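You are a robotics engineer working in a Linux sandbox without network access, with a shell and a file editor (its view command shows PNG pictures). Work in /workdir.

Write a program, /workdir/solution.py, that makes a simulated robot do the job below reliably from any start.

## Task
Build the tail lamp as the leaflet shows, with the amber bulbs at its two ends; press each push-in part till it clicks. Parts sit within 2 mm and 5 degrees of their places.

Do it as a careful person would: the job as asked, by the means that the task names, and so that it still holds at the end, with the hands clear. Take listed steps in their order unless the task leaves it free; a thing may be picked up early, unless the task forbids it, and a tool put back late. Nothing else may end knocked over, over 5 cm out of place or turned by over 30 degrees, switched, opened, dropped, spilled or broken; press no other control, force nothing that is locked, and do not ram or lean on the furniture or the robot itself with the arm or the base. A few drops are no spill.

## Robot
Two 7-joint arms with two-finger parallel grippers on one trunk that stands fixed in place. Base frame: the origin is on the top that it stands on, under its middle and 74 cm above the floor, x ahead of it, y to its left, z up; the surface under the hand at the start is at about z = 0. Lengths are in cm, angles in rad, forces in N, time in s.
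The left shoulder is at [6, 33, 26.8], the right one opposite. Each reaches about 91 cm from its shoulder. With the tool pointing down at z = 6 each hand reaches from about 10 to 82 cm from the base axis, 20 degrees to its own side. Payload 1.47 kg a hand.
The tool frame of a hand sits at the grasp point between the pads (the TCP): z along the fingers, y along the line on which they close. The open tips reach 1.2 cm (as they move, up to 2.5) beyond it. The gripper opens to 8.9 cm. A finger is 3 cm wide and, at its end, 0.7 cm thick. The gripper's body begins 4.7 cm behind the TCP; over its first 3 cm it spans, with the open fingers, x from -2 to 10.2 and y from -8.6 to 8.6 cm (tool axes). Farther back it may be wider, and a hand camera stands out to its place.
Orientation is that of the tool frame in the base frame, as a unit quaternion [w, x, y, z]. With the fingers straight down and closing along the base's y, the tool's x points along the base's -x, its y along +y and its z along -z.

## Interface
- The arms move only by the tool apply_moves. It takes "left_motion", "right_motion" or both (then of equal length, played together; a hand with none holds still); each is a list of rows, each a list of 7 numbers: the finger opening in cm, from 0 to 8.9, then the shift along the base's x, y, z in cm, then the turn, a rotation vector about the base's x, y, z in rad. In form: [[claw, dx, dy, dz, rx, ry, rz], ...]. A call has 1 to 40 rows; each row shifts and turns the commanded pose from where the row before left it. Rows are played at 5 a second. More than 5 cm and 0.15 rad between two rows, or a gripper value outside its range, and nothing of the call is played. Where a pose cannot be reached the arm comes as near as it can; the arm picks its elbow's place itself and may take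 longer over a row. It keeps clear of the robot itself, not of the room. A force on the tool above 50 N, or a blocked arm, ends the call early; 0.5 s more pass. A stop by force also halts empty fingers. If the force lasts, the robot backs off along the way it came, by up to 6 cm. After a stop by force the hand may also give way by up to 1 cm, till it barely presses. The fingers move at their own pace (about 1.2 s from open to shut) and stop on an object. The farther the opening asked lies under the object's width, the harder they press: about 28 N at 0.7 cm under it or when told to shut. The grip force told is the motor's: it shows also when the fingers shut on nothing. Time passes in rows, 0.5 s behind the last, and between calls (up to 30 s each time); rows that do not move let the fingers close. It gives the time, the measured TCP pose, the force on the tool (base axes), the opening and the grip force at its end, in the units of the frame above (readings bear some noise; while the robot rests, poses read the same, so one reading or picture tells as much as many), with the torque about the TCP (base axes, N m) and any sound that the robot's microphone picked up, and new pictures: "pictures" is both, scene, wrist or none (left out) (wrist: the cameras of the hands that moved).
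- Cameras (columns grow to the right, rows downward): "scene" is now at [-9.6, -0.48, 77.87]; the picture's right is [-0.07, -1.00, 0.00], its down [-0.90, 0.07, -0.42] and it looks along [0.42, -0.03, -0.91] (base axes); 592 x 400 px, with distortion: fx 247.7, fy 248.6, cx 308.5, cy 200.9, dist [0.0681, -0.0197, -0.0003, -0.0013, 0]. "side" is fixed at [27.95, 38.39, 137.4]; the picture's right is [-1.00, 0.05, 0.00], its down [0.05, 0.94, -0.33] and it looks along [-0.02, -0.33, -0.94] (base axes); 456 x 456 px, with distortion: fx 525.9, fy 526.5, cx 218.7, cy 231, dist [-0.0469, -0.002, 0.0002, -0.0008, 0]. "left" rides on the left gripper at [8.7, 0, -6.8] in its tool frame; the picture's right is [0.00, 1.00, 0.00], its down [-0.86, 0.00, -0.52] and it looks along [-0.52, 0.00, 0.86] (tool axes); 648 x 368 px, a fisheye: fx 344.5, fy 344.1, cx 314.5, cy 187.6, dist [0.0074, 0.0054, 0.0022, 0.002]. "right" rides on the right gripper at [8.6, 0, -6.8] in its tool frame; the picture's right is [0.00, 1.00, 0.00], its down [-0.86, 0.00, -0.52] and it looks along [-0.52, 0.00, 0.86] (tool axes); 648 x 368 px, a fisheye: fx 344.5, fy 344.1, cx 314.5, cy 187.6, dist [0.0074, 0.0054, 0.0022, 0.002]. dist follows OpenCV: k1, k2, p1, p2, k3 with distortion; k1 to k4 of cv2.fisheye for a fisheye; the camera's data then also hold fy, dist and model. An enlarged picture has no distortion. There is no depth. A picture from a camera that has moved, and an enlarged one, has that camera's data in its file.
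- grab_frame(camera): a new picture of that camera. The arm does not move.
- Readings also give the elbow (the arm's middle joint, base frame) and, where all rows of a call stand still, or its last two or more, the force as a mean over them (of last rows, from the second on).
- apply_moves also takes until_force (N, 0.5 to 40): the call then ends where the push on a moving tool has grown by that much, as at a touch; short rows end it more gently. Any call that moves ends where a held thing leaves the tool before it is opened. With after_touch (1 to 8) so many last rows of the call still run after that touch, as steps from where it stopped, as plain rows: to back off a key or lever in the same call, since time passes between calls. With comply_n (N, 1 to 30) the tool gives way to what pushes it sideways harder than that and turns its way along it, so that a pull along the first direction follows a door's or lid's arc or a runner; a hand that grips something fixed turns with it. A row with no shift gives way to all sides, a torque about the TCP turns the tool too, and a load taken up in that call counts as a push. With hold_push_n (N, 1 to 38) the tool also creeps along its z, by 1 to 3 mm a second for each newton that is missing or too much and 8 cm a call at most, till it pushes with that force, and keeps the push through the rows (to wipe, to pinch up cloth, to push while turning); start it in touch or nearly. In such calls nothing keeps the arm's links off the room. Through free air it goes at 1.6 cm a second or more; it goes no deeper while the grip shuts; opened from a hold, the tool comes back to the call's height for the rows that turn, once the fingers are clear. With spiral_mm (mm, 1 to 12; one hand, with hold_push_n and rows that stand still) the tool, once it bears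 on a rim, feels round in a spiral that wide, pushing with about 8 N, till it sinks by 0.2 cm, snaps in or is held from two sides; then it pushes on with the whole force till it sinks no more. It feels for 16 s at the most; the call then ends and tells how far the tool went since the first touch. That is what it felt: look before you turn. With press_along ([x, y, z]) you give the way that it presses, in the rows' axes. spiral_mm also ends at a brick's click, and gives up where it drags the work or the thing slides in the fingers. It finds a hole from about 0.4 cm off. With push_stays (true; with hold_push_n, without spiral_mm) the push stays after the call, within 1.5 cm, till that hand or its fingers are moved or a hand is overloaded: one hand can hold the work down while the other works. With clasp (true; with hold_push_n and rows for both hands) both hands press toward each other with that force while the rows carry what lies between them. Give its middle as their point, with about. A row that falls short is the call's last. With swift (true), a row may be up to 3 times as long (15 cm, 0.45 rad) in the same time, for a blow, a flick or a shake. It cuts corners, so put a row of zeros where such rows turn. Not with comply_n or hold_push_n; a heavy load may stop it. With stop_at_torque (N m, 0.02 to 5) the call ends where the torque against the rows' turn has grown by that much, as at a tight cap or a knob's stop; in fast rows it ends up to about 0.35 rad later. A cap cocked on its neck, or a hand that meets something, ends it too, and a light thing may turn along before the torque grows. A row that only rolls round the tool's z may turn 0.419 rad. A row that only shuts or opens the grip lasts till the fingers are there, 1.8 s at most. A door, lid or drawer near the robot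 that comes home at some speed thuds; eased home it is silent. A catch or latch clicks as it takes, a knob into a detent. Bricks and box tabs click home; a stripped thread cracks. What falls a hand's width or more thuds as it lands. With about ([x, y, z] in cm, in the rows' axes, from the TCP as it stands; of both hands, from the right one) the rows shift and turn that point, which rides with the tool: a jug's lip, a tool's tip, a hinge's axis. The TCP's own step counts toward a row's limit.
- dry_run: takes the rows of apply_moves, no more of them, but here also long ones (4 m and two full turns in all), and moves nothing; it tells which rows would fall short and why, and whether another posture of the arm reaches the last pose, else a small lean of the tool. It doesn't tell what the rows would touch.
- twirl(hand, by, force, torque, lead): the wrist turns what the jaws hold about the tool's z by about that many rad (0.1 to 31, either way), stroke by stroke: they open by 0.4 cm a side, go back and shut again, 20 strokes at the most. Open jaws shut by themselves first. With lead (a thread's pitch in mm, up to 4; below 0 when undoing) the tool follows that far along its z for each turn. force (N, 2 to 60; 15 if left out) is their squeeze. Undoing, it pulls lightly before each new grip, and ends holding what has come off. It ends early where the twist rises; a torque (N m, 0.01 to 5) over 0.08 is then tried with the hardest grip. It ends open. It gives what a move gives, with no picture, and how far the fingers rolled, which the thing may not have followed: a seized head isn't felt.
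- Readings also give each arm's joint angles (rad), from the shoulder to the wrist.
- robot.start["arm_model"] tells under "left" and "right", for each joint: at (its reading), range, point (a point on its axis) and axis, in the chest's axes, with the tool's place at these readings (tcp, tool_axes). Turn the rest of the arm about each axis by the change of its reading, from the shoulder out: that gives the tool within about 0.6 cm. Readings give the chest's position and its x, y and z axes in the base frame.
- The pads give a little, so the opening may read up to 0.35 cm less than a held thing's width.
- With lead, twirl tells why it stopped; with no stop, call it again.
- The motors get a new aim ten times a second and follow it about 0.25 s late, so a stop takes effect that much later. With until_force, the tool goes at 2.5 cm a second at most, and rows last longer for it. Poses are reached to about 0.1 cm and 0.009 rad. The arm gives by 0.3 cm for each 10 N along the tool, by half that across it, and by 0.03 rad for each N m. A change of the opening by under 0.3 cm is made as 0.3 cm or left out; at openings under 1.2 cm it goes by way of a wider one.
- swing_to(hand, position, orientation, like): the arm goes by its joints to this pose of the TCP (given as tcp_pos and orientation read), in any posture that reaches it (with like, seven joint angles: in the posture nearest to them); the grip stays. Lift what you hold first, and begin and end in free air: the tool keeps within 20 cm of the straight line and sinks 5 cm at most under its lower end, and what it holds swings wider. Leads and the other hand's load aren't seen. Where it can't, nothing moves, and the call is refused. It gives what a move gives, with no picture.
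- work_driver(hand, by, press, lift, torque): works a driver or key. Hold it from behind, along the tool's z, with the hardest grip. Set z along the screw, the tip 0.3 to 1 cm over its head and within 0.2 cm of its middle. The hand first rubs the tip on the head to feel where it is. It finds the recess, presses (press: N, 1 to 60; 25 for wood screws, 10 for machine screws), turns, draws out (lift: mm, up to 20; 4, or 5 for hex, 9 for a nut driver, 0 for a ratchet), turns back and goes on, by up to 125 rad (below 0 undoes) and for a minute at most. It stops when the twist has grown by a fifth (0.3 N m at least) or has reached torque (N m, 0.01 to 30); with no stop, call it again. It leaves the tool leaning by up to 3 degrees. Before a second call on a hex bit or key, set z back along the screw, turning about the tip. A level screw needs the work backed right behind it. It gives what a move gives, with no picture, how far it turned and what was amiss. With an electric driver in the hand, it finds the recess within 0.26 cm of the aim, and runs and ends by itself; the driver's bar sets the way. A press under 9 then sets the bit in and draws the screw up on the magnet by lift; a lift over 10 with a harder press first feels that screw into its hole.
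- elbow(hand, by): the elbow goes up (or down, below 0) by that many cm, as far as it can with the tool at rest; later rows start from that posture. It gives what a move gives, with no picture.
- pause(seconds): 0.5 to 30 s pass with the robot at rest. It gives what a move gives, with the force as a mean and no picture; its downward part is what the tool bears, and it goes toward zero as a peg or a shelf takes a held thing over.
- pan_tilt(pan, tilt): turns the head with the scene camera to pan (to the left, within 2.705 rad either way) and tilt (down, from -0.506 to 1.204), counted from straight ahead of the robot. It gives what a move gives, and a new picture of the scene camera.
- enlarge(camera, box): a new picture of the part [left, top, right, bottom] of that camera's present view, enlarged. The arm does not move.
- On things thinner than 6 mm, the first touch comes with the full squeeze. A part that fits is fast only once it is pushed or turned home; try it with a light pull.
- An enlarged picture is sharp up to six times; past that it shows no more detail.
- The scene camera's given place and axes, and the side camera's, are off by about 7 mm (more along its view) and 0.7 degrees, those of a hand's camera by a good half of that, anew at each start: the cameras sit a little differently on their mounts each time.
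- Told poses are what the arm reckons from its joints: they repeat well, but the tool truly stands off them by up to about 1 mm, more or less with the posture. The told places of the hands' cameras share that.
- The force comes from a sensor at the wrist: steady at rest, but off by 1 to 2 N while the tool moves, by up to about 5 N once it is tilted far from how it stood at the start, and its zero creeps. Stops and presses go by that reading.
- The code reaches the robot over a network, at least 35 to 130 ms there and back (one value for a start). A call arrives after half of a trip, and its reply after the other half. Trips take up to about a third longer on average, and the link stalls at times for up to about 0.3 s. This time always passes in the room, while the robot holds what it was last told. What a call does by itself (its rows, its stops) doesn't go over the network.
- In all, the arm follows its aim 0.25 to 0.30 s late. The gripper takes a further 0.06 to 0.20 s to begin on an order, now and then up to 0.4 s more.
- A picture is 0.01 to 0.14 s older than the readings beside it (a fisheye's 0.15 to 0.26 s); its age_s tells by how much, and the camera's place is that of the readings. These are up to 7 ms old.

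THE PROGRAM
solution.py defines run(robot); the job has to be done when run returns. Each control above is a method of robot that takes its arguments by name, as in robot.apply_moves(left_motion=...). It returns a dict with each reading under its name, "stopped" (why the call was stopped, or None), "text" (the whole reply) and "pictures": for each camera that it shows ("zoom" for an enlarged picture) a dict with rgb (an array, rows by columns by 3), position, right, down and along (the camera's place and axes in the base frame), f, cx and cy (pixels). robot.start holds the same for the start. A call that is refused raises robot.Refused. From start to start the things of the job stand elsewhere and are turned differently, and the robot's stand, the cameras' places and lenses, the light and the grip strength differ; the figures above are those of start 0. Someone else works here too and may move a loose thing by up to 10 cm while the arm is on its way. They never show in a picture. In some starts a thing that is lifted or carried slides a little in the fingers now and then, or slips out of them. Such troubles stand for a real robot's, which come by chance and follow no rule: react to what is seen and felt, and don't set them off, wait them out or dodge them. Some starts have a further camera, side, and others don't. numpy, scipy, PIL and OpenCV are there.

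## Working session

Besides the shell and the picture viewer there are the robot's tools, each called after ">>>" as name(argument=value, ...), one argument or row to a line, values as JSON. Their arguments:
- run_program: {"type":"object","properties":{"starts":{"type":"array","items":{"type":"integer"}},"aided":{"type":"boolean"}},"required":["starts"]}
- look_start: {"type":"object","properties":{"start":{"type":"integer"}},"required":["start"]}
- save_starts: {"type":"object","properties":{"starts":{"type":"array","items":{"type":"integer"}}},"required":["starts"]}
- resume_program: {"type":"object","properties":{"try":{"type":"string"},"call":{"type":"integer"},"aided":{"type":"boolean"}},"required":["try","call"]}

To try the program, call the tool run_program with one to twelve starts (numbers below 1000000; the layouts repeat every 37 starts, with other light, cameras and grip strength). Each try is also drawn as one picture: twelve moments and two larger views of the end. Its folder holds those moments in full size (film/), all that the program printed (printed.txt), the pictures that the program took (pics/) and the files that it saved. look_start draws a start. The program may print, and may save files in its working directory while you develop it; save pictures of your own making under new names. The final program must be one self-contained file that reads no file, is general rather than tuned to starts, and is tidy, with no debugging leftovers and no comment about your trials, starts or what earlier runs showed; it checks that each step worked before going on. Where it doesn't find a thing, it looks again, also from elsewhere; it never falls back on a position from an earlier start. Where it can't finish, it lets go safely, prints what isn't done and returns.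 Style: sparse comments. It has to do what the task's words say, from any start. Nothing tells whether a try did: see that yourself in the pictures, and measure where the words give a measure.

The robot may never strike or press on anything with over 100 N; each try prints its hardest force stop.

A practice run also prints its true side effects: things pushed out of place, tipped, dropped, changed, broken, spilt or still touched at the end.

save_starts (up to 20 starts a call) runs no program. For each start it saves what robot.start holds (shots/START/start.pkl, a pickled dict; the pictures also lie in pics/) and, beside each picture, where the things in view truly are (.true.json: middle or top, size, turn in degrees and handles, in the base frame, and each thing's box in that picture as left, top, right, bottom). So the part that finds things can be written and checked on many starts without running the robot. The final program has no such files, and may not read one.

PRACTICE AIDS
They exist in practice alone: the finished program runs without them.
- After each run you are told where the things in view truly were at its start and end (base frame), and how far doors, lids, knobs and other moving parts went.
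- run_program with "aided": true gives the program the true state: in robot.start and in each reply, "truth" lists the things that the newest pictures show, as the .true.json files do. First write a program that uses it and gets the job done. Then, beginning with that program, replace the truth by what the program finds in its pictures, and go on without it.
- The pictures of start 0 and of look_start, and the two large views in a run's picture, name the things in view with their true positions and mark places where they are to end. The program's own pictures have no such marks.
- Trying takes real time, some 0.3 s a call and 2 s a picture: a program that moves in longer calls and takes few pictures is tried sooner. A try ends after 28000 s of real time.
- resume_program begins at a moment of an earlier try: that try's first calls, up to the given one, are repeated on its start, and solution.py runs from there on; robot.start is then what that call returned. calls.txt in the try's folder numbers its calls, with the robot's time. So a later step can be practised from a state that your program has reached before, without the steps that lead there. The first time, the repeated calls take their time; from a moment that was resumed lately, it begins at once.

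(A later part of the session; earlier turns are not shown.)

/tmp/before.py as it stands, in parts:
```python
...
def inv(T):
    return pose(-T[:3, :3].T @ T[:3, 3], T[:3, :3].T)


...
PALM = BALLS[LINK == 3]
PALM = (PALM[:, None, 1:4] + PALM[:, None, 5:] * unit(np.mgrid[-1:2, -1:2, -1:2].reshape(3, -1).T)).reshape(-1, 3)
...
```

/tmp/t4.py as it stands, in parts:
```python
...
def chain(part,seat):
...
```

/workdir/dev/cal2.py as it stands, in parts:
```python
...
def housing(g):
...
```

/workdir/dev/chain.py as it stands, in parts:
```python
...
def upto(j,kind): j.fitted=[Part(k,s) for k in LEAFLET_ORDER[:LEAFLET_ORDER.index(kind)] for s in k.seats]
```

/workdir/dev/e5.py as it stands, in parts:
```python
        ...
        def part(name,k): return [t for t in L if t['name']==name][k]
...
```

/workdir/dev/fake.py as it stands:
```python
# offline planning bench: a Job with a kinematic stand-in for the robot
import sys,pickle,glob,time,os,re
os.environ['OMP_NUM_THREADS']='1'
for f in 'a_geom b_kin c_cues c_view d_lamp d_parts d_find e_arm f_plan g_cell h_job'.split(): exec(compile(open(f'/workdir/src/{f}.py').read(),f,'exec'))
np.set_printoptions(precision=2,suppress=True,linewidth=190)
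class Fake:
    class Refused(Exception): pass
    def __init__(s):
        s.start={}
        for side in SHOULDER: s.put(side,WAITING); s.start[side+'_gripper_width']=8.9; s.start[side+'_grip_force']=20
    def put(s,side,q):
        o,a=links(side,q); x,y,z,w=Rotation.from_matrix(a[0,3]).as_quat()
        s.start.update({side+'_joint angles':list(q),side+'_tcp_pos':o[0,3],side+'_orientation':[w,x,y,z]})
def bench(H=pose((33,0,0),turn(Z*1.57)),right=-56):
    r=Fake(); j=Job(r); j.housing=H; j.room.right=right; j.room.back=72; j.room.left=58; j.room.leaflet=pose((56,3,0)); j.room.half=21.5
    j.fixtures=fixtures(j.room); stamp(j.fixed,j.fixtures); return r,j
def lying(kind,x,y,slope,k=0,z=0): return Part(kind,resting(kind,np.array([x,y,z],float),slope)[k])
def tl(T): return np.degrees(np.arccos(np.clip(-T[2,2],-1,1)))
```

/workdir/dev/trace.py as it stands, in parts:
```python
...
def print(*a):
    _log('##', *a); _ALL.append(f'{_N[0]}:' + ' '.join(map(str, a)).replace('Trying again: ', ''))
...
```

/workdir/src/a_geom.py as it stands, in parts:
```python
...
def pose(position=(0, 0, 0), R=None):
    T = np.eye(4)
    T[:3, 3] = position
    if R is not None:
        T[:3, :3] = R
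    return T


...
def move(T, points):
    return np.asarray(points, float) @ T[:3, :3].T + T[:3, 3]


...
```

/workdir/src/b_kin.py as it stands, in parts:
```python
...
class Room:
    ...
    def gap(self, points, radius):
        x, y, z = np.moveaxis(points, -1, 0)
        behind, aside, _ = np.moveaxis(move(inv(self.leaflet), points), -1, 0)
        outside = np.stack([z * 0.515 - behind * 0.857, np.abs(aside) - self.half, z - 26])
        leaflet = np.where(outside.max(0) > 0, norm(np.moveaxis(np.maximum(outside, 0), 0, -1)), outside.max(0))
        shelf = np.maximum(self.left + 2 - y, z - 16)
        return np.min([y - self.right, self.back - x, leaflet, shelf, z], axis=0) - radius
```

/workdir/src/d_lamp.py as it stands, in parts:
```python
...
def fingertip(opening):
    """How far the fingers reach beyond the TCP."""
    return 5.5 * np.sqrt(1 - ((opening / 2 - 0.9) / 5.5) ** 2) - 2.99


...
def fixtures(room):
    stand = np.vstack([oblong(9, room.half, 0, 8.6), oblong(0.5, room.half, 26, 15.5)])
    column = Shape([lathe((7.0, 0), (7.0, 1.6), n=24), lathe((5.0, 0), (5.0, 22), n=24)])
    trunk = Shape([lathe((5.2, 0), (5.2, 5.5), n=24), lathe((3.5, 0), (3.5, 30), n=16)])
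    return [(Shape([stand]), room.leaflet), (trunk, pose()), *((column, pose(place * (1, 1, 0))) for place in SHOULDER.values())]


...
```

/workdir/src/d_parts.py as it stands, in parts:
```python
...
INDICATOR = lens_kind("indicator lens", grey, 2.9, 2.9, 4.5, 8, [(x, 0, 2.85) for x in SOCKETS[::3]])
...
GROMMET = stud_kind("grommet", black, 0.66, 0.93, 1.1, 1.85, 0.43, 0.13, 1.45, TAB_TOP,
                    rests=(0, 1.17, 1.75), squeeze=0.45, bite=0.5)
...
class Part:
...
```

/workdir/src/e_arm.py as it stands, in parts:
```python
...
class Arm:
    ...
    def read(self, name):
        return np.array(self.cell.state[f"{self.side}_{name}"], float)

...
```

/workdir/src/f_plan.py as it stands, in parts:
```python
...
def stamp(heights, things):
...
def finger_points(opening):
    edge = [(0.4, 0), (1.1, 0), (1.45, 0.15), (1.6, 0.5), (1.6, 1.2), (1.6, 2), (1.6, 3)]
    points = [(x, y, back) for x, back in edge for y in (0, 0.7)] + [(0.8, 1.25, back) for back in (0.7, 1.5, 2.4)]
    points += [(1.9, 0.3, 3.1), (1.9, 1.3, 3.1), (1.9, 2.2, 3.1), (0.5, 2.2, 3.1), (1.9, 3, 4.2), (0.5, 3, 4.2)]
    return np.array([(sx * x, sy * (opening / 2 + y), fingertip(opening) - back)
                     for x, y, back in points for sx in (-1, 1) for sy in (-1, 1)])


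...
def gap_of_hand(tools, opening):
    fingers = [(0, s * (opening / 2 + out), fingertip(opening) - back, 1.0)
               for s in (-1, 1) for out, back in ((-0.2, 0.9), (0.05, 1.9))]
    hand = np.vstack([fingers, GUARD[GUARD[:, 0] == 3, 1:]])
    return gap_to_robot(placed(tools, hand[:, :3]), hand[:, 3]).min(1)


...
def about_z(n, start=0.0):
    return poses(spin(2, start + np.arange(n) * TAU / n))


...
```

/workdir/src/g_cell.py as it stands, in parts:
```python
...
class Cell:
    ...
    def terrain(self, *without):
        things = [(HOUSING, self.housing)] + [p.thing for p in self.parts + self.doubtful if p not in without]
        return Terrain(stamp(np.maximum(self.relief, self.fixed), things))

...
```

```bash
cd /workdir && cat src/b_kin.py
```

```text
# ---------------------------------------------------------------- the arms and the room

SHOULDER = {"left": np.array([6, 33, 26.8]), "right": np.array([6, -33, 26.8])}
SIGNS = {"left": np.array([-1, 1, -1, 1, -1, 1, -1.0]), "right": np.ones(7)}
UPPER, FORE, WRIST, HAND = np.array([[5.25, 0, 29.3], [-7.75, 0, 34.25], [-7.6, 0, 9.7], [0, 0, 14.98]])
LOWEST = np.array([-2.1, -1.4, -2.1, 0.1, -2.0, -0.4, -3.05])
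HIGHEST = np.array([2.1, 1.7, 2.1, 3.02, 2.0, 2.45, 3.05])
WAITING = np.array([0, -0.6, 0, 1.6, 0, 2.14, 0])
REACHING = np.array([0, -0.1, 0, 1.8, 0, 1.44, 0])
FLANGE = np.diag([-1.0, -1, 1])
DOWN = np.diag([-1.0, 1, -1])
CAMERA = pose((8.66, 0, -6.78), turn(Y * -0.544) @ turn(Z * TAU / 4))
OPEN = 8.9
# Balls that cover an arm: link, place on it, radius toward the walls, radius toward the table and the other arm.
BALLS = np.array([
    (0, 0, 0, 10, 10.5, 5), (0, 0, 0, 20, 10, 5), (0, 5.25, 0, 29.3, 12, 8),
    (1, -7.75, 0, 8, 11, 7), (1, -7.75, 0, 17, 7.5, 5), (1, -7.75, 0, 26, 8, 5),
    (2, 0, 0, 0, 9, 6), (2, -7.6, 0, 0, 7, 5), (2, -7.6, 0, 7, 4.5, 4.2),
    (3, 0, 0, -13, 4.5, 4.2), (3, 0, 2.2, -8.5, 3.8, 3.6), (3, 0, -2.2, -8.5, 3.8, 3.6),
    (3, 0, 6, -4.5, 2.6, 2.2), (3, 0, -6, -4.5, 2.6, 2.2), (3, -4, 0, -8.8, 2.6, 2.4), (3, -4, 0, -11.2, 2.6, 2.4),
    (3, 9.3, 0, -7.8, 2.6, 2.4), (3, 5.8, 0, -10.7, 2, 1.8)])
LINK = BALLS[:, 0].astype(int)
# Balls by which the robot keeps clear of itself: on the wrist and hand (link, place, radius), and fixed (place, radius).
GUARD = np.array([
    (2, 0, 0, 0, 5), (2, -7.6, 0, 0, 5), (2, -7.6, 0, 7, 4.2), (3, 0, 0, -13, 4.2), (3, 0, 0, -9, 3.9), (3, -2.1, 0, -10, 3.8),
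    (3, 0, 5.7, -5.8, 1.3), (3, 0, -5.7, -5.8, 1.3), (3, 8.6, 0, -8.4, 2.2), (3, 5.8, 0, -10.7, 1.8)])
FEET = np.array([(7.65, 33, 5.8, 7.8), (7.65, -33, 5.8, 7.8), (0.5, 0, 3.75, 5.7)])
BODY = np.vstack([FEET, [(x, y, z, r) for y in (33, -33) for x, z, r in ((7.1, 15, 6.4), (6, 21, 6.5), (6, 27, 8.3))]])


def spin(axis, angles):
    c, s = np.cos(angles), np.sin(angles)
    R = np.zeros(np.shape(angles) + (3, 3))
    i, j = (axis + 1) % 3, (axis + 2) % 3
    R[..., axis, axis], R[..., i, i], R[..., j, j], R[..., j, i], R[..., i, j] = 1, c, c, s, -s
    return R


def links(side, q):
    """Origins and axes of the upper arm, forearm, wrist and tool for each row of joint angles."""
    q = np.atleast_2d(q) * SIGNS[side]
    upper = spin(2, q[:, 0]) @ spin(1, q[:, 1]) @ spin(2, q[:, 2])
    fore = upper @ spin(1, q[:, 3])
    wrist = fore @ spin(2, q[:, 4]) @ spin(1, q[:, 5])
    tool = wrist @ spin(2, q[:, 6]) @ FLANGE
    steps = np.stack([0 * upper[:, 0] + SHOULDER[side], upper @ UPPER, fore @ FORE, wrist @ WRIST + tool @ HAND], 1)
    return steps.cumsum(1), np.stack([upper, fore, wrist, tool], 1)


def balls(frames, table=BALLS):
    (origins, axes), link = frames, table[:, 0].astype(int)
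    return origins[:, link] + np.einsum("nbij,bj->nbi", axes[:, link], table[:, 1:4])


def gap_to_robot(points, radius):
    x, y, z = np.moveaxis(points, -1, 0)
    trunk = np.hypot(x + 0.12 * z, y) - np.where(z > 62, 9, 3.3)
    return np.minimum(trunk, (norm(points[..., None, :] - BODY[:, :3]) - BODY[:, 3]).min(-1)) - radius


def uphill(places):
    """The way up from these places, for each cm of height: it leans away from the robot's bulging feet."""
    out = (places[..., None, :] - FEET[:, :3]) * (1, 1, 0)
    return Z + (unit(out) * np.clip((FEET[:, 3] + 3.7 - norm(out)) / 7, 0, 0.5)[..., None]).sum(-2)


def postures(side, T, n=120):
    """All joint angles that put the tool at T, one family for each angle of the last joint."""
    q7 = np.linspace(-2.95, 2.95, n)
    wrist = T[:3, :3] @ FLANGE @ spin(2, -q7)
    reach = T[:3, 3] - T[:3, :3] @ HAND - wrist @ WRIST - SHOULDER[side]
    bend = ((reach ** 2).sum(1) - UPPER @ UPPER - FORE @ FORE) / (2 * norm(UPPER) * norm(FORE))
    q4 = np.arccos(np.clip(bend, -1, 1)) + np.arctan2(UPPER[0], UPPER[2]) - np.arctan2(FORE[0], FORE[2])
    in_fore, in_wrist = spin(1, -q4) @ UPPER + FORE, np.einsum("nji,nj->ni", wrist, reach)
    sine = -in_wrist[:, 1] / np.minimum(in_fore[:, 0], -1e-6)
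    valid = (np.abs(bend) < 1) & (np.abs(sine) < 1)
    found = []
    for q5 in (np.arcsin(np.clip(sine, -1, 1)), wrap(np.pi - np.arcsin(np.clip(sine, -1, 1)))):
        q6 = wrap(np.arctan2(in_fore[:, 0] * np.cos(q5), in_fore[:, 2]) - np.arctan2(in_wrist[:, 0], in_wrist[:, 2]))
        R = wrist @ spin(1, -q6) @ spin(2, -q5) @ spin(1, -q4)
        for s in (1, -1):
            shoulder = (np.arctan2(s * R[:, 1, 2], s * R[:, 0, 2]), s * np.arccos(np.clip(R[:, 2, 2], -1, 1)),
                        np.arctan2(s * R[:, 2, 1], -s * R[:, 2, 0]))
            found.append(np.stack([*shoulder, q4, q5, q6, q7], 1)[valid])
    q = np.vstack(found) * SIGNS[side]
    return q[((q > LOWEST + 0.06) & (q < HIGHEST - 0.06)).all(1)]


class Room:
    """What the arms must keep off: the table, two walls and the leaflet."""

    def __init__(self):
        self.right, self.back, self.left = -46.0, 60.0, 48.0
        self.leaflet, self.half = pose((49, 5, 0)), 35.0

    def gap(self, points, radius):
        x, y, z = np.moveaxis(points, -1, 0)
        behind, aside, _ = np.moveaxis(move(inv(self.leaflet), points), -1, 0)
        outside = np.stack([z * 0.515 - behind * 0.857, np.abs(aside) - self.half, z - 26])
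        leaflet = np.where(outside.max(0) > 0, norm(np.moveaxis(np.maximum(outside, 0), 0, -1)), outside.max(0))
        shelf = np.maximum(self.left + 2 - y, z - 16)
        return np.min([y - self.right, self.back - x, leaflet, shelf, z], axis=0) - radius
```

```bash
cd /workdir && cat > /tmp/t26.py <<'EOF'
exec(open('/workdir/dev/chain.py').read())
def load(run,start): return pickle.load(open(f'/workdir/runs/{run:03d}_start{start}/log.pkl','rb'))
def why(t,tools,*openings):
    f=np.vstack([finger_points(o) for o in openings]); e=f[f[:,2]>f[:,2].max()-.6]
    return np.c_[t.gap(tools,f,t.near)-.14,t.gap(tools,PALM,t.far)-.5,gap_of_hand(tools,max(openings))]
for run,start,n,side,right in ((36,26,115,'left',-48),(36,26,119,'right',-48)):
    l=load(run,start)[n]; r,j=bench(l['housing'],right); j.room.leaflet,j.room.half=l['leaflet']; upto(j,GROMMET); j.fixtures=fixtures(j.room); j.fixed[:]=0; stamp(j.fixed,j.fixtures)
    a=j.arms[side]; seat=GROMMET.seats[0]; a.claw=1.75; a.span=1.96
    print(l['held'][1].round(2)); print((inv(l['tool'])@l['fits'][-1][1]).round(2))
    for name,held in (('planned',l['held'][1]),('seen',inv(l['tool'])@l['fits'][-1][1])):
        a.part=Part(GROMMET,held); t=j.terrain(); ends=seat@about_z(72,a.part.yaw)
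        for short in (.24,.55*.94):
            tools=pose(Z*short)@j.housing@ends@inv(held)
            for op in ((2.2,2.8),(1.96,2.56)):
                w=why(t,tools,*op); m=w.min(1); k=np.argsort(-m)[:4]
                print(n,name,round(short,2),op,[(int(i),*w[i].round(2).tolist()) for i in k])
EOF
python /tmp/t26.py
```

```text
[[-0.73 -0.59  0.34 -1.29]
 [-0.63  0.78 -0.    0.  ]
 [-0.27 -0.22 -0.94  3.49]
 [ 0.    0.    0.    1.  ]]
[[-0.73 -0.59  0.35 -1.32]
 [-0.63  0.78 -0.   -0.  ]
 [-0.27 -0.22 -0.94  3.44]
 [ 0.    0.    0.    1.  ]]
115 planned 0.24 (2.2, 2.8) [(0, -0.31, 2.16, 6.22), (1, -2.15, 1.8, 6.59), (71, -2.16, 1.8, 5.88), (2, -2.17, 1.27, 6.98)]
115 planned 0.24 (1.96, 2.56) [(0, -1.84, 2.16, 6.22), (71, -2.15, 1.8, 5.88), (1, -2.15, 1.8, 6.59), (2, -2.17, 1.27, 6.98)]
115 planned 0.52 (2.2, 2.8) [(0, -0.04, 2.44, 6.24), (1, -1.88, 2.08, 6.61), (71, -1.88, 2.08, 5.91), (2, -1.89, 1.54, 7.0)]
115 planned 0.52 (1.96, 2.56) [(0, -1.56, 2.44, 6.24), (71, -1.87, 2.08, 5.91), (1, -1.88, 2.08, 6.61), (2, -1.9, 1.54, 7.0)]
115 seen 0.24 (2.2, 2.8) [(0, 0.11, 2.11, 6.22), (1, -2.19, 1.75, 6.59), (71, -2.19, 1.76, 5.89), (2, -2.22, 1.21, 6.98)]
115 seen 0.24 (1.96, 2.56) [(0, -0.73, 2.11, 6.22), (71, -2.19, 1.76, 5.89), (1, -2.19, 1.75, 6.59), (2, -2.22, 1.21, 6.98)]
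115 seen 0.52 (2.2, 2.8) [(0, 0.38, 2.39, 6.25), (1, -1.91, 2.03, 6.61), (71, -1.91, 2.03, 5.91), (2, -1.94, 1.49, 7.0)]
115 seen 0.52 (1.96, 2.56) [(0, -0.46, 2.39, 6.25), (71, -1.91, 2.03, 5.91), (1, -1.92, 2.03, 6.61), (2, -1.95, 1.49, 7.0)]
[[ 0.6  -0.78 -0.17  0.6 ]
 [-0.79 -0.61 -0.    0.  ]
 [-0.1   0.14 -0.98  3.42]
 [ 0.    0.    0.    1.  ]]
[[ 0.6  -0.79 -0.15  0.52]
 [-0.79 -0.61 -0.   -0.  ]
 [-0.09  0.12 -0.99  3.35]
 [ 0.    0.    0.    1.  ]]
119 planned 0.24 (2.2, 2.8) [(36, -0.2, 1.02, 7.83), (0, -1.47, 3.61, 3.89), (35, -2.05, 1.02, 8.02), (37, -2.06, 1.02, 7.37)]
119 planned 0.24 (1.96, 2.56) [(0, -1.36, 3.61, 3.89), (36, -1.73, 1.02, 7.83), (35, -2.04, 1.02, 8.02), (37, -2.06, 1.02, 7.37)]
119 planned 0.52 (2.2, 2.8) [(36, 0.08, 1.3, 7.92), (0, -1.19, 3.89, 4.01), (35, -1.77, 1.3, 8.02), (37, -1.78, 1.3, 7.46)]
119 planned 0.52 (1.96, 2.56) [(0, -1.08, 3.89, 4.01), (36, -1.45, 1.3, 7.92), (35, -1.77, 1.3, 8.02), (37, -1.78, 1.3, 7.46)]
119 seen 0.24 (2.2, 2.8) [(36, -0.09, 1.17, 7.69), (0, -1.02, 3.5, 4.0), (35, -2.08, 1.17, 7.81), (37, -2.09, 1.17, 7.23)]
119 seen 0.24 (1.96, 2.56) [(0, -1.0, 3.5, 4.0), (36, -1.2, 1.17, 7.69), (35, -2.07, 1.17, 7.81), (37, -2.09, 1.17, 7.23)]
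119 seen 0.52 (2.2, 2.8) [(36, 0.18, 1.44, 7.77), (0, -0.74, 3.77, 4.11), (35, -1.8, 1.44, 7.82), (37, -1.81, 1.44, 7.32)]
119 seen 0.52 (1.96, 2.56) [(0, -0.72, 3.77, 4.11), (36, -0.92, 1.44, 7.77), (35, -1.79, 1.44, 7.82), (37, -1.81, 1.44, 7.32)]
```

```bash
cd /workdir && grep -n "##" runs/036_start2[01]/log.txt | cut -c1-140; n=$(grep -n "does not find its seat" runs/036_start20/log.txt | head -1 | cut -d: -f1); sed -n "$((n-75)),$((n))p" runs/036_start20/log.txt | grep -v -E "swing|pause" | cut -c1-150 | awk 'NR<16 || NR%4==0'
```

```text
runs/036_start20/log.txt:733:## Trying again: the grommet does not find its seat.
runs/036_start20/log.txt:801:## Trying again: the grommet cannot be fitted as it is held.
runs/036_start20/log.txt:971:## The tail lamp is built.
runs/036_start21/log.txt:782:## Trying again: the grommet does not find its seat.
runs/036_start21/log.txt:948:## The tail lamp is built.
  540 apply l [0.   0.   0.35]  -> [18.23  5.41  6.5 ] t30 F[ 0.4 -0.1 -0.9] w1.87 g6   
  541 apply l [-0.08  0.06 -1.75] until_force=3.5 -> [18.14  5.44  6.  ] t30 F[ 0.2 -0.1 -0.6] w1.87 g6  STOP  touch 
  542 apply l [0.   0.   0.35]  -> [18.12  5.45  6.39] t30 F[ 0.4 -0.2 -0.9] w1.87 g6   
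  543 apply l [-0.04 -0.27 -1.6 ] until_force=3.5 -> [18.12  5.25  6.24] t30 F[-0.1  0.3 -1.3] w1.87 g6  STOP  touch 
  544 apply l [0.   0.   0.35]  -> [18.09  5.21  6.62] t30 F[-0.5  1.1 -2. ] w1.87 g6   
  545 apply l [-0.14  0.02 -1.84] until_force=3.5 -> [17.97  5.19  6.06] t30 F[ 0.2  0.2 -0.6] w1.87 g6  STOP  touch 
  546 apply l [0.   0.   0.35]  -> [17.98  5.22  6.41] t30 F[ 0.5 -0.1 -1. ] w1.87 g6   
  547 apply l [ 0.4  -0.08 -1.66] until_force=3.5 -> [18.06  5.22  6.37] t30 F[ 0.  -0.1 -0.9] w1.87 g6  STOP  touch 
  548 apply l [0.   0.   0.35]  -> [18.07  5.22  6.72] t30 F[ 0.4  0.1 -0.8] w1.87 g6   
  549 apply l [-0.17  0.32 -1.97] until_force=3.5 -> [17.9   5.49  6.  ] t30 F[ 0.6 -0.2 -0.4] w1.87 g6  STOP  touch 
  550 apply l [0.   0.   0.35]  -> [17.86  5.52  6.35] t30 F[ 0.5  0.1 -0.9] w1.87 g6   
  551 apply l [ 0.5  -0.22 -1.6 ] until_force=3.5 -> [18.19  5.34  6.3 ] t30 F[-0.1  0.1 -1. ] w1.87 g6  STOP  touch 
  552 apply l [0.   0.   0.35]  -> [18.22  5.37  6.64] t30 F[ 0.5  0.  -0.9] w1.87 g6   
  553 apply l [-0.15  0.25 -1.9 ] until_force=3.5 -> [18.06  5.57  5.97] t30 F[ 0.6 -0.1 -0.4] w1.87 g5  STOP  touch 
  554 apply l [0.   0.   0.35]  -> [18.03  5.53  6.34] t30 F[ 0.5 -0.1 -0.9] w1.87 g5   
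  555 apply l [ 0.16 -0.51 -1.57] until_force=3.5 -> [18.12  5.27  6.3 ] t30 F[ 0.1  0.3 -1. ] w1.87 g6  STOP  touch 
< find_held V114 = <grommet [-1.43  0.01  2.38] t151 y149 s0.78> moved [0.01 0.01 0.02] [-0.    0.01  0.  ] 0.1s
< line_up  = [{[18.11  5.33  5.15] t151 y139} False]  0.3s
  578 apply l [0.   0.   0.35]  -> [18.18  5.29  6.72] t29 F[ 0.5  0.  -0.9] w1.87 g5   
  582 apply l [0.   0.   0.35]  -> [18.23  5.41  6.48] t29 F[ 0.3  0.2 -0.8] w1.87 g5   
  586 apply l [0.   0.   0.35]  -> [18.09  5.23  6.41] t29 F[ 0.3  0.2 -0.7] w1.87 g6   
  590 apply l [0.   0.   0.35]  -> [18.07  5.23  6.64] t29 F[ 0.5 -0.1 -0.8] w1.87 g6   
  594 apply l [0.   0.   0.35]  -> [18.23  5.37  6.62] t30 F[ 0.4  0.  -0.9] w1.87 g6   
  598 apply l [0.   0.   0.35]  -> [18.15  5.27  6.63] t29 F[ 0.4  0.  -0.9] w1.87 g6   
## Trying again: the grommet does not find its seat.
```

```bash
cd /workdir && n=$(grep -n "does not find its seat" runs/036_start21/log.txt | head -1 | cut -d: -f1); sed -n "$((n-72)),$((n))p" runs/036_start21/log.txt | grep -E "touch|line_up|held" | cut -c1-130 | head -16; cat dev/trace.py | head -70
```

```text
  576 apply l [-0.12 -0.31 -1.59] until_force=3.5 -> [19.92 10.42  6.1 ] t30 F[ 0.1 -0.4  0.4] w2.21 g11  STOP  touch 
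  578 apply l [-0.07  0.13 -1.71] until_force=3.5 -> [19.9  10.56  5.99] t30 F[ 0.3 -0.8  0.1] w2.21 g12  STOP  touch 
  580 apply l [ 0.32 -0.2  -1.6 ] until_force=3.5 -> [20.   10.49  6.32] t31 F[-0.2 -0.8 -0.2] w2.21 g12  STOP  touch 
  582 apply l [-0.22  0.33 -1.93] until_force=3.5 -> [19.76 10.8   5.96] t30 F[ 0.2 -0.6 -0.7] w2.21 g11  STOP  touch 
  584 apply l [ 0.51 -0.29 -1.57] until_force=3.5 -> [20.13 10.61  6.26] t30 F[-0.5 -0.3 -0.2] w2.21 g11  STOP  touch 
  586 apply l [-0.19  0.25 -1.87] until_force=3.5 -> [19.94 10.79  5.97] t30 F[ 0.1 -0.8  0. ] w2.21 g12  STOP  touch 
  588 apply l [ 0.13 -0.47 -1.58] until_force=3.5 -> [20.01 10.48  6.29] t30 F[-0.7 -0.6 -0.3] w2.21 g12  STOP  touch 
  590 apply l [-0.27  0.19 -1.9 ] until_force=3.5 -> [19.78 10.67  5.95] t30 F[ 0.1 -1.1  0.1] w2.21 g11  STOP  touch 
< find_held V118 = <grommet [-1.51  0.03  2.3 ] t149 y-152 s0.86> moved [ 0.    0.02 -0.01] [-0.   -0.01 -0.  ] 0.1s
> line_up left {[14.3   0.    1.45] t0 y0} 0
< find_held V119 = <grommet [-1.51  0.03  2.3 ] t149 y-152 s0.86> moved [0. 0. 0.] [0. 0. 0.] 0.1s
< line_up  = [{[20.02 10.58  5.14] t149 y134} False]  0.3s
  608 apply l [-0.01  0.07 -7.75] until_force=3.5 -> [19.98 10.59  6.  ] t31 F[-0.3  0.2  0.2] w2.21 g11  STOP  touch 
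  610 apply l [ 0.14 -0.13 -1.61] until_force=3.5 -> [20.08 10.55  6.34] t31 F[-0.5 -0.4 -1. ] w2.21 g11  STOP  touch 
  612 apply l [-0.18  0.15 -1.95] until_force=3.5 -> [19.9  10.59  6.  ] t31 F[-0.6 -0.1 -0.4] w2.21 g11  STOP  touch 
  614 apply l [ 0.27  0.03 -1.61] until_force=3.5 -> [20.19 10.7   6.19] t31 F[-0.2 -0.2  0.1] w2.21 g11  STOP  touch 


# ---- development trace (never part of the final program)
import os, sys, resource, pickle, time, traceback, builtins
cv2.setNumThreads(1)
np.set_printoptions(precision=2, suppress=True, linewidth=200)
_LOG = None; _N = [0]; _PICS = []; _T0 = time.time(); _ALL = []; _SW = []
def _log(*a):
    builtins.print(*a, file=_LOG, flush=True)
def print(*a):
    _log('##', *a); _ALL.append(f'{_N[0]}:' + ' '.join(map(str, a)).replace('Trying again: ', ''))
def _p(T): return f'{T[:3,3]} t{np.degrees(tilt(T)):.0f} y{np.degrees(heading(T)):.0f}'
def _fmt(x):
    if isinstance(x, Part): return f'<{x.kind.name} {x.middle} t{np.degrees(tilt(x.pose)):.0f} y{np.degrees(heading(x.pose)):.0f} s{x.score:.2f}>'
    if isinstance(x, Kind): return x.name
    if isinstance(x, Arm): return x.side
    if isinstance(x, View): return f'V{getattr(x,"n","")}'
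    if isinstance(x, np.ndarray): return '{' + _p(x) + '}' if x.shape == (4, 4) else str(x) if x.size < 8 else f'array{x.shape}'
    if isinstance(x, (list, tuple)): return '[' + ' '.join(_fmt(y) for y in x[:5]) + ']'
    if isinstance(x, float): return f'{x:.2f}'
    return str(x)[:40]
_call = Cell.call
def _traced(self, name, **k):
    _N[0] += 1
    q0 = self.arms[k['hand']].joints if 'hand' in k else None
    try: return _call(self, name, **k)
    except Refusal as e:
        _log(f'  {_N[0]} {name} REFUSED', str(e)[:200]); raise
    finally:
        side = k.get('hand') or ('left' if 'left_motion' in k else 'right' if 'right_motion' in k else None)
        if name == 'swing_to': _SW.append((side, q0, k['like'], self.arms[side].joints, self.arms[side].other.joints))
        if not side and self.state['heard']: _log(f'  {_N[0]} {name} HEARD', self.state['heard'])
        if side:
            a = self.arms[side]; s = self.state
            o = ' '.join(f'{x}={y}' for x, y in k.items() if x in ('until_force', 'hold_push_n', 'spiral_mm'))
            d = np.sum(k[side + '_motion'], 0)[1:4] if name == 'apply_moves' else ''
            _log(f'  {_N[0]} {name[:5]} {side[0]} {d} {o} -> {a.tool[:3,3]} t{np.degrees(np.arccos(min(1,-a.tool[2,2]))):.0f} F{a.read("force")} w{a.width:.2f} g{a.read("grip_force"):.0f}', 'HEARD ' + str(s['heard']) if s['heard'] else '', 'STOP ' + s['stopped'].split(':', 1)[-1].split(';')[0].replace('the force on the tool changed by as much as was asked', 'touch')[:70] if s['stopped'] else '', s.get(f'the {side} tool went since the first touch', '') if 'spiral_mm' in k else '')
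        if name == 'enlarge':
            _PICS.append(dict(n=_N[0], cam=k['camera'], tag='', pic={x: y for x, y in self.state['pictures']['zoom'].items() if x != 'rgb'}, truth=self.state.get('truth')))
Cell.call = _traced
_picture = Cell.picture
def _tpicture(self, arm, target, radius):
    v = _picture(self, arm, target, radius); v.n = len(_PICS) - 1
    _PICS[-1].update(tag=sys._getframe(1).f_code.co_name + '/' + sys._getframe(2).f_code.co_name, mount=arm.mount, white=arm.white, tool=arm.tool, width=arm.width, housing=self.housing, leaflet=(self.room.leaflet, self.room.half),
                     held=arm.part and (arm.part.kind.name, arm.part.pose, arm.part.score), fits=[])
    return v
Cell.picture = _tpicture
def _wrap(owner, name, after=None):
    f = getattr(owner, name) if owner else globals()[name]
    def g(*a, **k):
        args = ' '.join(_fmt(x) for x in (a[1:] if owner else a[:2] if name == 'find' else a[:1] if name in ('find_held', 'refit_housing', 'best_twin') else a)); t = time.process_time()
        if owner in (Job, Cell): _log(f'> {name} {args}')
        r = f(*a, **k)
        extra = after(a, r) if after else ''
        if r is not None or extra or owner not in (Job, Cell): _log(f'< {name}', '' if owner in (Job, Cell) else args, '=', _fmt(r), extra or '', f'{time.process_time() - t:.1f}s')
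        return r
    setattr(owner, name, g) if owner else globals().__setitem__(name, g)
def _inspected(a, r):
    for v in r[1]: _PICS[v.n]['fits'].append((a[1].kind.name, a[1].pose))
    return _fmt(a[1])
def _surveyed(a, r):
    for p in _PICS[-4:]: p['fits'] = [(q.kind.name, q.pose) for q in a[0].loose]
    return '\n   ' + '\n   '.join(_fmt(p) for p in a[0].loose) + '\n   doubtful ' + ' '.join(_fmt(p) for p in a[0].doubtful)
def _held(a, r):
    _PICS[a[0].n]['fits'].append((r.kind.name, a[1].tool @ r.pose)); d = r.pose @ inv(a[1].part.pose)
    return f'moved {r.middle - a[1].part.middle} {rotvec(d[:3,:3])}'
def _housed(a, r):
    for v in a[0]: _PICS[v.n]['fits'].append(('housing', r[0]))
    return f'moved {move(r[0], a[2]) - move(a[1], a[2])} {difference(a[1], r[0])[5]:.3f}'
for _n in ('pick', 'insert', 'press', 'restage', 'make_room', 'shove', 'put_aside', 'work_on', 'standing_out', 'set_down'): _wrap(Job, _n)
```

```bash
cd /workdir && cat > /tmp/t27.py <<'EOF'
exec(open('/workdir/dev/chain.py').read())
def load(run,start): return pickle.load(open(f'/workdir/runs/{run:03d}_start{start}/log.pkl','rb'))
for start,n,w,ps in ((20,114,1.87,[(18.14,5.44,6.),(18.12,5.25,6.24),(18.06,5.22,6.37),(17.9,5.49,6.),(18.19,5.34,6.3),(18.06,5.57,5.97)]),(21,119,2.21,[(19.98,10.59,6.),(20.08,10.55,6.34),(19.9,10.59,6),(20.19,10.7,6.19),(19.76,10.8,5.96),(20.13,10.61,6.26)])):
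    l=load(36,start)[n]; H=l['housing']; print(l['tag'],fingertip(w))
    for p in ps:
        T=pose(p,l['tool'][:3,:3]); L=inv(T)@H@INDICATOR.seats[1]
        s=np.sign(move(inv(H),np.array(p))[0]); L=inv(T)@H@INDICATOR.seats[int(s>0)]
        print(p, move(L,[(s*2.82,y,4.42) for y in (-2.7,0,2.7)]).round(2).tolist(), 'back',(fingertip(w)-move(L,(s*2.82,0,4.42))[2]).round(2), 'foot',move(inv(H)@T@l['held'][1],0*Z).round(2))
EOF
python /tmp/t27.py
```

```text
study_hold/insert 2.5098886352361722
(18.14, 5.44, 6.0) [[-3.64, -0.08, -1.26], [-1.6, 1.69, -1.27], [0.45, 3.45, -1.28]] back 3.78 foot [-13.2   -1.34   2.83]
(18.12, 5.25, 6.24) [[-3.45, -0.06, -1.03], [-1.41, 1.71, -1.03], [0.64, 3.47, -1.04]] back 3.54 foot [-13.09  -1.5    3.07]
(18.06, 5.22, 6.37) [[-3.42, 0.0, -0.9], [-1.38, 1.77, -0.9], [0.67, 3.53, -0.91]] back 3.41 foot [-13.12  -1.56   3.2 ]
(17.9, 5.49, 6.0) [[-3.69, 0.16, -1.27], [-1.65, 1.93, -1.27], [0.4, 3.7, -1.28]] back 3.78 foot [-13.41  -1.46   2.83]
(18.19, 5.34, 6.3) [[-3.54, -0.13, -0.96], [-1.5, 1.64, -0.97], [0.55, 3.4, -0.98]] back 3.48 foot [-13.1   -1.38   3.13]
(18.06, 5.57, 5.97) [[-3.77, 0.01, -1.29], [-1.73, 1.77, -1.3], [0.32, 3.54, -1.31]] back 3.81 foot [-13.35  -1.29   2.8 ]
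line_up/g 2.5061782176345044
(19.98, 10.59, 6.0) [[-1.38, 2.71, -2.29], [-1.37, 0.01, -2.29], [-1.35, -2.69, -2.28]] back 4.79 foot [14.33 -0.01  2.33]
(20.08, 10.55, 6.34) [[-1.47, 2.67, -1.95], [-1.45, -0.03, -1.94], [-1.44, -2.73, -1.94]] back 4.45 foot [14.23 -0.05  2.67]
(19.9, 10.59, 6) [[-1.43, 2.77, -2.32], [-1.41, 0.07, -2.31], [-1.4, -2.63, -2.31]] back 4.82 foot [14.39  0.05  2.33]
(20.19, 10.7, 6.19) [[-1.42, 2.48, -2.09], [-1.41, -0.22, -2.09], [-1.39, -2.92, -2.08]] back 4.59 foot [14.26 -0.24  2.52]
(19.76, 10.8, 5.96) [[-1.62, 2.72, -2.48], [-1.61, 0.02, -2.47], [-1.59, -2.68, -2.47]] back 4.98 foot [14.63  0.01  2.29]
(20.13, 10.61, 6.26) [[-1.44, 2.59, -2.02], [-1.42, -0.11, -2.02], [-1.41, -2.81, -2.01]] back 4.52 foot [14.24 -0.13  2.59]
```

```bash
cd /workdir && sed -n 1,40p dev/lv.py; sed -n 795,850p runs/036_start26/log.txt | grep -v -E "swing|pause" | cut -c1-190
```

```text
# views of a real run: R=Run(17,4); v=R.view(102); python dev/lv.py run start:V,V,.. [start:V..] [c=cols] [s=scale] [crop=cm]
exec(open('/workdir/dev/off.py').read())
KINDS={k.name:k for k in LEAFLET_ORDER}
class Run:
    def __init__(s,run,start):
        d=f'/workdir/runs/{run:03d}_start{start}';s.L=pickle.load(open(d+'/log.pkl','rb'));s.start=start
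        s.fs=sorted(glob.glob(d+'/pics/*_zoom.png'),key=lambda f:int(f.split('/')[-1].split('_')[0]))
    def view(s,n):
        l=s.L[n];rgb=cv2.imread(s.fs[n])[...,::-1].copy()
        v=View({**l['pic'],'rgb':rgb},l['mount'],l['white']).without([(finger_shape(l['width']),l['tool'])],.1);v.rgb=rgb;v.l=l;v.n=n
        return v
def overlay(v,fits=None,crop=0,gamma=.8):
    im=(255*(v.rgb/255.)**gamma).astype(np.uint8);c=None
    for name,T in v.l['fits'] if fits is None else fits:
        if name=='housing': im=dots(v,move(T,HOUSING.edges(move(inv(T),v.eye),9/v.scale(T[:3,3]))[0]),(0,255,255),im,6)
        else:
            k=KINDS[name];im=show(v,k.shape,T,(255,0,255),im,8);c=move(T,k.shape.middle) if c is None else c
            for sh,_ in k.marks: im=show(v,sh,T,(0,255,0),im,12)
    if crop and c is not None:
        z=im.shape[0]/(2*crop*v.scale(c));u=v.project(c)
        im=cv2.warpAffine(im,np.array([[z,0,im.shape[1]/2-z*u[0]],[0,z,im.shape[0]/2-z*u[1]]]),im.shape[1::-1],flags=cv2.INTER_CUBIC)
    return im
if __name__=='__main__' and sys.argv[0].endswith('lv.py'):
    o=dict(a.split('=') for a in sys.argv[2:] if '=' in a);ims=[];tags=[]
    for a in sys.argv[2:]:
        if ':' in a:
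            R=Run(int(sys.argv[1]),int(a.split(':')[0]))
            for n in map(int,a.split(':')[1].split(',')):
                ims.append(overlay(R.view(n),[] if 'raw' in o else None,float(o.get('crop',0)),float(o.get('g',.8))));tags.append(f'{R.start}:{n}')
    mont(ims,int(o.get('c',3)),'/workdir/pics/m.png',float(o.get('s',.7)),tags)
> insert right {[-14.3    0.     1.45] t0 y0}
> line_up right {[-14.3    0.     1.45] t0 y0} 0
< find_held V124 = <grommet [ 0.42 -0.01  2.5 ] t172 y79 s0.76> moved [0. 0. 0.] [0. 0. 0.] 0.1s
< refit_housing [V124] = [{[26.58  9.14  0.08] t0 y-29} 0.94] moved [-0.08  0.07  0.07] 0.006 0.1s
< line_up  = [{[13.98 15.99  4.98] t172 y-29} False]  0.3s
  640 apply r [-0.12  0.07 -7.69] until_force=3.5 -> [13.98 16.01  5.15] t9 F[0.1 0.9 0.7] w2.20 g15  STOP  touch 
  641 apply r [0. 0. 0.] hold_push_n=5 -> [13.98 16.    5.14] t8 F[-0.4  0.9  4. ] w2.20 g15   
  642 apply r [0. 0. 0.]  -> [14.01 15.99  5.13] t8 F[0.6 1.  4.4] w2.53 g0   
  643 apply r [0.   0.   6.46]  -> [14.01 15.95 11.39] t8 F[ 0.6  1.1 -0.4] w2.53 g0   
< insert  = False  0.3s
> press right <grommet [14.03 15.98  2.38] t0 y-29 s1.00> {[-14.3    0.     1.45] t0 y0}
## Trying again: the fingers find no way to press the grommet.
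> work_on grommet {[-14.3    0.     1.45] t0 y0}
> inspect <grommet [14.03 15.98  2.38] t0 y-29 s1.00>
< find [V125 V126 V127] grommet = [<grommet [13.75 16.62  1.92] t69 y35 s0.23>]  0.3s
< find [V125 V126 V127] grommet = [<grommet [13.73 16.79  1.25] t22 y-1 s0.21> <grommet [13.99 13.49  4.33] t86 y-24 s0.16> <grommet [15.47 17.17  4.83] t90 y70 s0.15>]  0.7s
< inspect  = [left [V125 V126 V127]] <grommet [13.75 16.62  1.92] t69 y35 s1.00> 1.4s
> standing_out <grommet [13.75 16.62  1.92] t69 y35 s1.00> {[-14.3    0.     1.45] t0 y0} [V125 V126 V127]
< refit_housing [V125 V126 V127] = [{[26.61  8.97 -0.02] t0 y-29} 0.56] moved [ 0.08 -0.06 -0.  ] -0.008 0.2s
< direct <grommet [13.75 16.62  1.92] t69 y35 s1.00> {[14.03 15.98  1.45] t0 y-29} = None  0.0s
< direct <grommet [13.75 16.62  1.92] t69 y35 s1.00> {[14.03 15.98  1.45] t0 y-29} = None  0.0s
> restage left <grommet [13.75 16.62  1.92] t69 y35 s1.00> {[-14.3    0.     1.45] t0 y0}
< restage  = False  4.9s
> make_room left <grommet [13.75 16.62  1.92] t69 y35 s1.00>
< work_on  = False  6.6s
> work_on grommet {[-14.3    0.     1.45] t0 y0}
> inspect <grommet [13.75 16.62  1.92] t69 y35 s1.00>
< find [V128 V129 V130] grommet = [<grommet [13.72 16.58  2.04] t72 y40 s0.26>]  0.4s
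< find [V128 V129 V130] grommet = [<grommet [13.93 16.71  1.88] t158 y-159 s0.20> <grommet [15.11 17.2   4.83] t97 y-44 s0.16>]  0.6s
< inspect  = [left [V128 V129 V130]] <grommet [13.72 16.58  2.04] t72 y40 s1.00> 1.3s
> standing_out <grommet [13.72 16.58  2.04] t72 y40 s1.00> {[-14.3    0.     1.45] t0 y0} [V128 V129 V130]
< refit_housing [V128 V129 V130] = [{[26.64  8.98  0.01] t0 y-29} 0.59] moved [ 0.11 -0.06 -0.  ] -0.008 0.3s
< direct <grommet [13.72 16.58  2.04] t72 y40 s1.00> {[14.03 15.98  1.45] t0 y-29} = None  0.0s
< direct <grommet [13.72 16.58  2.04] t72 y40 s1.00> {[14.03 15.98  1.45] t0 y-29} = None  0.0s
> restage left <grommet [13.72 16.58  2.04] t72 y40 s1.00> {[-14.3    0.     1.45] t0 y0}
< restage  = False  5.1s
> make_room left <grommet [13.72 16.58  2.04] t72 y40 s1.00>
> shove left <grommet [13.72 16.58  2.04] t72 y40 s1.00>
  665 apply l [0. 0. 0.]  -> [ 8.58 15.78 13.61] t23 F[ 0.3 -0.6 -0.5] w0.00 g20   
  667 apply l [ 0.   -0.   -6.11] until_force=3.5 -> [12.89 16.88  5.88] t20 F[ 0.3 -0.1 -0.6] w0.00 g20  STOP  touch 
  668 apply l [-1.73  1.    0.  ] hold_push_n=4 -> [11.23 17.86  4.32] t20 F[ 0.7 -0.2 -0.6] w0.00 g20   
  669 apply l [0.   0.   7.31]  -> [11.22 17.86 11.64] t20 F[ 0.5 -0.3 -1. ] w0.00 g20   
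< shove  = True  1.0s
< work_on  = False  7.8s
> work_on grommet {[-14.3    0.     1.45] t0 y0}
```

```bash
cd /workdir && cat src/c_view.py src/c_cues.py
```

```text
# ---------------------------------------------------------------- pictures

class View:
    """An enlarged picture. Colours are kept as logarithms, so that a shadow only shifts them."""

    def __init__(self, picture, mount=np.eye(4), white=np.zeros(3)):
        U, _, W = np.linalg.svd(np.c_[picture["right"], picture["down"], picture["along"]])
        self.told = pose(picture["position"], U @ W)
        self.pose = self.told @ mount
        self.f, self.centre = picture["f"], np.array([picture["cx"], picture["cy"]])
        self.size = np.array(picture["rgb"].shape[1::-1])
        self.tone = (np.log(cv2.GaussianBlur(picture["rgb"].astype(np.float32), (0, 0), 0.8) + 10) - white).astype(np.float32)
        self.free = np.ones(self.tone.shape[:2], np.uint8)
        self.maps = {}

    @property
    def eye(self):
        return self.pose[:3, 3]

    def project(self, points, camera=None):
        seen = move(inv(self.pose if camera is None else camera), points)
        return self.f * seen[..., :2] / np.maximum(seen[..., 2:], 0.5) + self.centre

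    def scale(self, point):
        """Pixels to the centimetre at that point."""
        return self.f / max((point - self.eye) @ self.pose[:3, 2], 0.5)

    def ground(self, pixels, z=0.0):
        rays = np.c_[(np.atleast_2d(pixels) - self.centre) / self.f, np.ones(len(np.atleast_2d(pixels)))] @ self.pose[:3, :3].T
        return self.eye + rays * (z - self.eye[2]) / np.minimum(rays[:, 2:], -0.05)

    def map(self, cue):
        if cue not in self.maps:
            self.maps[cue] = cue(*np.moveaxis(self.tone, 2, 0)).astype(np.float32)
        return self.maps[cue]

    def sees(self, pixels):
        return sample(self.free, pixels, cv2.BORDER_CONSTANT) > 0

    def without(self, things, margin):
        """The same view, less what these things (shapes with their poses) take up."""
        view = copy.copy(self)
        view.free = self.free.copy()
        for shape, T in things:
            clouds = [move(T, s.corners) for s in shape.solids]
            ahead = [c[(c - self.eye) @ self.pose[:3, 2] > 0.5] for c in clouds]
            taken = paint(np.zeros_like(self.free), [self.project(c) for c in ahead if len(c)])
            if taken.any():
                reach = min(1 + int(margin * self.scale(move(T, shape.middle))), 40)
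                view.free &= 1 - cv2.dilate(taken, np.ones((2 * reach + 1,) * 2, np.uint8))
        return view


def sample(image, pixels, border=cv2.BORDER_REPLICATE):
    flat = np.asarray(pixels, np.float32).reshape(-1, 2)
    padded = np.resize(flat, (len(flat) // 512 + 1, 512, 2)) if len(flat) else np.zeros((1, 512, 2), np.float32)
    values = cv2.remap(image, padded, None, cv2.INTER_LINEAR, borderMode=border)
    return values.reshape(-1, *image.shape[2:])[:len(flat)].reshape(np.shape(pixels)[:-1] + image.shape[2:])


def paint(image, clouds, value=1):
    for cloud in clouds:
        hull = cv2.convexHull(np.round(np.clip(cloud, -4000, 4000) * 16).astype(np.int32))
        cv2.fillConvexPoly(image, hull, value, cv2.LINE_8, 4)
    return image


def blur(image, sigma):
    return cv2.GaussianBlur(image, (0, 0), sigma)


def ramp(value, zero, one):
    return np.clip((value - zero) / (one - zero), 0, 1)


def balance(views):
    """The tint and level that bring the table to its standard green."""
    r, g, b = np.vstack([view.tone[::4, ::4].reshape(-1, 3) for view in views]).T
    green = (r - g < -0.12) & (b - g < -0.05) & (g > 3.8)
    return np.array([np.median((r - g)[green]) + 0.23, 0, np.median((b - g)[green]) + 0.15]) + np.percentile(g[green], 90) - 5


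class Match:
    """The picture's edges nearest to those that a shape at T would show; with a cue, where that cue drops outward."""

    def __init__(self, view, shape, T, reach, cue=None):
        self.view = view
        scale = view.scale(move(T, shape.middle))
        points, ways = shape.edges(move(inv(T), view.eye), max(shape.radius / 60, 4 / scale), bool(cue))
        pixels = view.project(move(T, points))
        ways = unit(view.project(move(T, points + 0.01 * ways)) - pixels)
        seen = view.sees(pixels)
        self.points, pixels, ways = points[seen], pixels[seen], ways[seen]
        self.normals = np.c_[-ways[:, 1], ways[:, 0]]
        self.reach = max(reach * scale, 1.5)
        across = np.arange(-np.ceil(self.reach) - 1.5, np.ceil(self.reach) + 1.6, 0.5)
        lines = pixels[:, None] + across[:, None] * self.normals[:, None]
        profile = sum(sample(view.map(cue) if cue else view.tone, lines + k * ways[:, None]) for k in (-1.5, 0, 1.5)) / 3
        step = profile[:, 4:] - profile[:, :-4]
        steep = np.maximum(step, 0) if cue else np.sqrt(step.mean(2) ** 2 + 4 * step.var(2))
        across = across[3:-3]
        peaks = (steep[:, 1:-1] >= steep[:, 2:]) & (steep[:, 1:-1] > steep[:, :-2])
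        liking = peaks * np.sqrt(np.minimum(steep[:, 1:-1], 0.5)) * np.exp(-0.5 * (across / (0.6 * self.reach)) ** 2)
        row, k = np.arange(len(pixels)), liking.argmax(1)
        a, b, c = steep[row, k], steep[row, k + 1], steep[row, k + 2]
        self.offsets = across[k] + np.clip(0.25 * (a - c) / np.minimum(a - 2 * b + c, -1e-6), -0.5, 0.5)
        self.targets = pixels + self.offsets[:, None] * self.normals
        self.weights = ramp(b, 0.012, 0.07) * (liking.max(1) > 0)

    def errors(self, T, camera=None):
        return ((self.view.project(move(T, self.points), camera) - self.targets) * self.normals).sum(1)


def solve(errors, matches, spread, start=None, gain=0.3):
    """Robust least squares for a step whose parts are expected within spread of zero."""
    x = np.zeros(len(spread)) if start is None else start
    weights = np.concatenate([m.weights for m in matches])
    reach = np.concatenate([np.full(len(m.weights), m.reach) for m in matches])
    base = errors(x)
    J = np.stack([(errors(x + 1e-4 * e) - base) / 1e-4 for e in np.eye(len(x))], 1)
    step, prior = np.zeros(len(x)), 1 / np.square(spread)
    for k in range(7):
        width = np.maximum(reach / (1.2 + 0.6 * k), 0.6)
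        w = gain * weights / (1 + ((base + J @ step) / width) ** 2) ** 2
        step = -np.linalg.solve(J.T @ (J * w[:, None]) + np.diag(prior), J.T @ (w * base) + prior * x)
    return x + step


def fit(views, looks, T, spread, reaches, about=None, swell=1e-5, doubt=0.0):
    """Moves shapes, each with its cue, onto the pictures' edges.

    The spread is in the axes of the pose about. swell is the share by which the shapes' size may be off,
    doubt the distance by which whole stretches of their edges may."""
    middle = pose(looks[0][0].middle)
    about = T @ middle if about is None else about
    held = inv(about) @ T

    def errors(x):
        swollen = nudged(about, x[:6]) @ held @ middle @ np.diag([1 + x[6]] * 3 + [1]) @ inv(middle)
        return np.concatenate([m.errors(swollen) for m in matches])

    x = np.zeros(7)
    for reach in reaches:
        matches = [Match(view, shape, nudged(about, x[:6]) @ held, reach, cue) for view in views for shape, cue in looks]
        shown = sum(m.weights.sum() for m in matches)
        x = solve(errors, matches, np.r_[spread, swell], x, 1 / (3.3 + shown / 12 * (doubt * views[0].scale(T[:3, 3])) ** 2))
    return nudged(about, x[:6]) @ held


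def agreement(views, looks, T, within=0.05):
    """The share of the shapes' edges that the pictures show."""
    matches = [Match(view, shape, T, 2 * within, cue) for view in views for shape, cue in looks]
    shown = np.concatenate([m.weights * np.exp(-(2 * m.offsets / m.reach) ** 2) for m in matches])
    return shown.sum() / max(len(shown), 20)


# ---------------------------------------------------------------- colour cues (of the logarithms of red, green and blue)

def light(r, g, b):
    return (r + g + b) / 3


def shade(r, g, b):
    return -light(r, g, b)


def warmth(r, g, b):
    """Alike for the table and the trays, zero for grey."""
    return 0.8 * r - 0.2 * g - 0.6 * b


def green(r, g, b):
    return ramp(g - (r + b) / 2, 0.07, 0.12) * ramp(g - r, 0.06, 0.12) * ramp(g - b, -0.02, 0.04)


def grey(r, g, b):
    return ramp(warmth(r, g, b), -0.13, 0.0) * ramp(warmth(r, g, b), 0.2, 0.08) * ramp(light(r, g, b), 3.9, 4.3)


def glass(r, g, b):
    return 0.7 * grey(r, g, b) + 0.5 * ramp(light(r, g, b), 4.4, 5.4) * ramp(warmth(r, g, b), 0.2, 0.08)


def black(r, g, b):
    return ramp(light(r, g, b), 4.85, 4.15) * ramp(warmth(r, g, b), -0.09, -0.03) * ramp(warmth(r, g, b), 0.25, 0.12)


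def amber(r, g, b):
    return ramp(r - g + 0.55 * (b - g), 0.06, 0.22) * ramp(g - b - 0.3 * (r - g), -0.05, 0.1)


def red(r, g, b):
    return ramp(r - g, 0.1, 0.5) * ramp(b - g + 0.45 * (r - g), -0.05, 0.08)


def blue(r, g, b):
    return ramp(b - r, 0.2, 0.6)


def brass(r, g, b):
    return ramp(r - b, -0.05, 0.5)


def zinc(r, g, b):
    return ramp(r - b, -0.02, 0.22) * ramp(r - g + 0.35 * (b - g), 0.05, -0.01)


def wood(r, g, b):
    return ramp(r - b, 0.08, 0.25) * ramp(r - g + 0.55 * (b - g), 0.3, 0.18)
```

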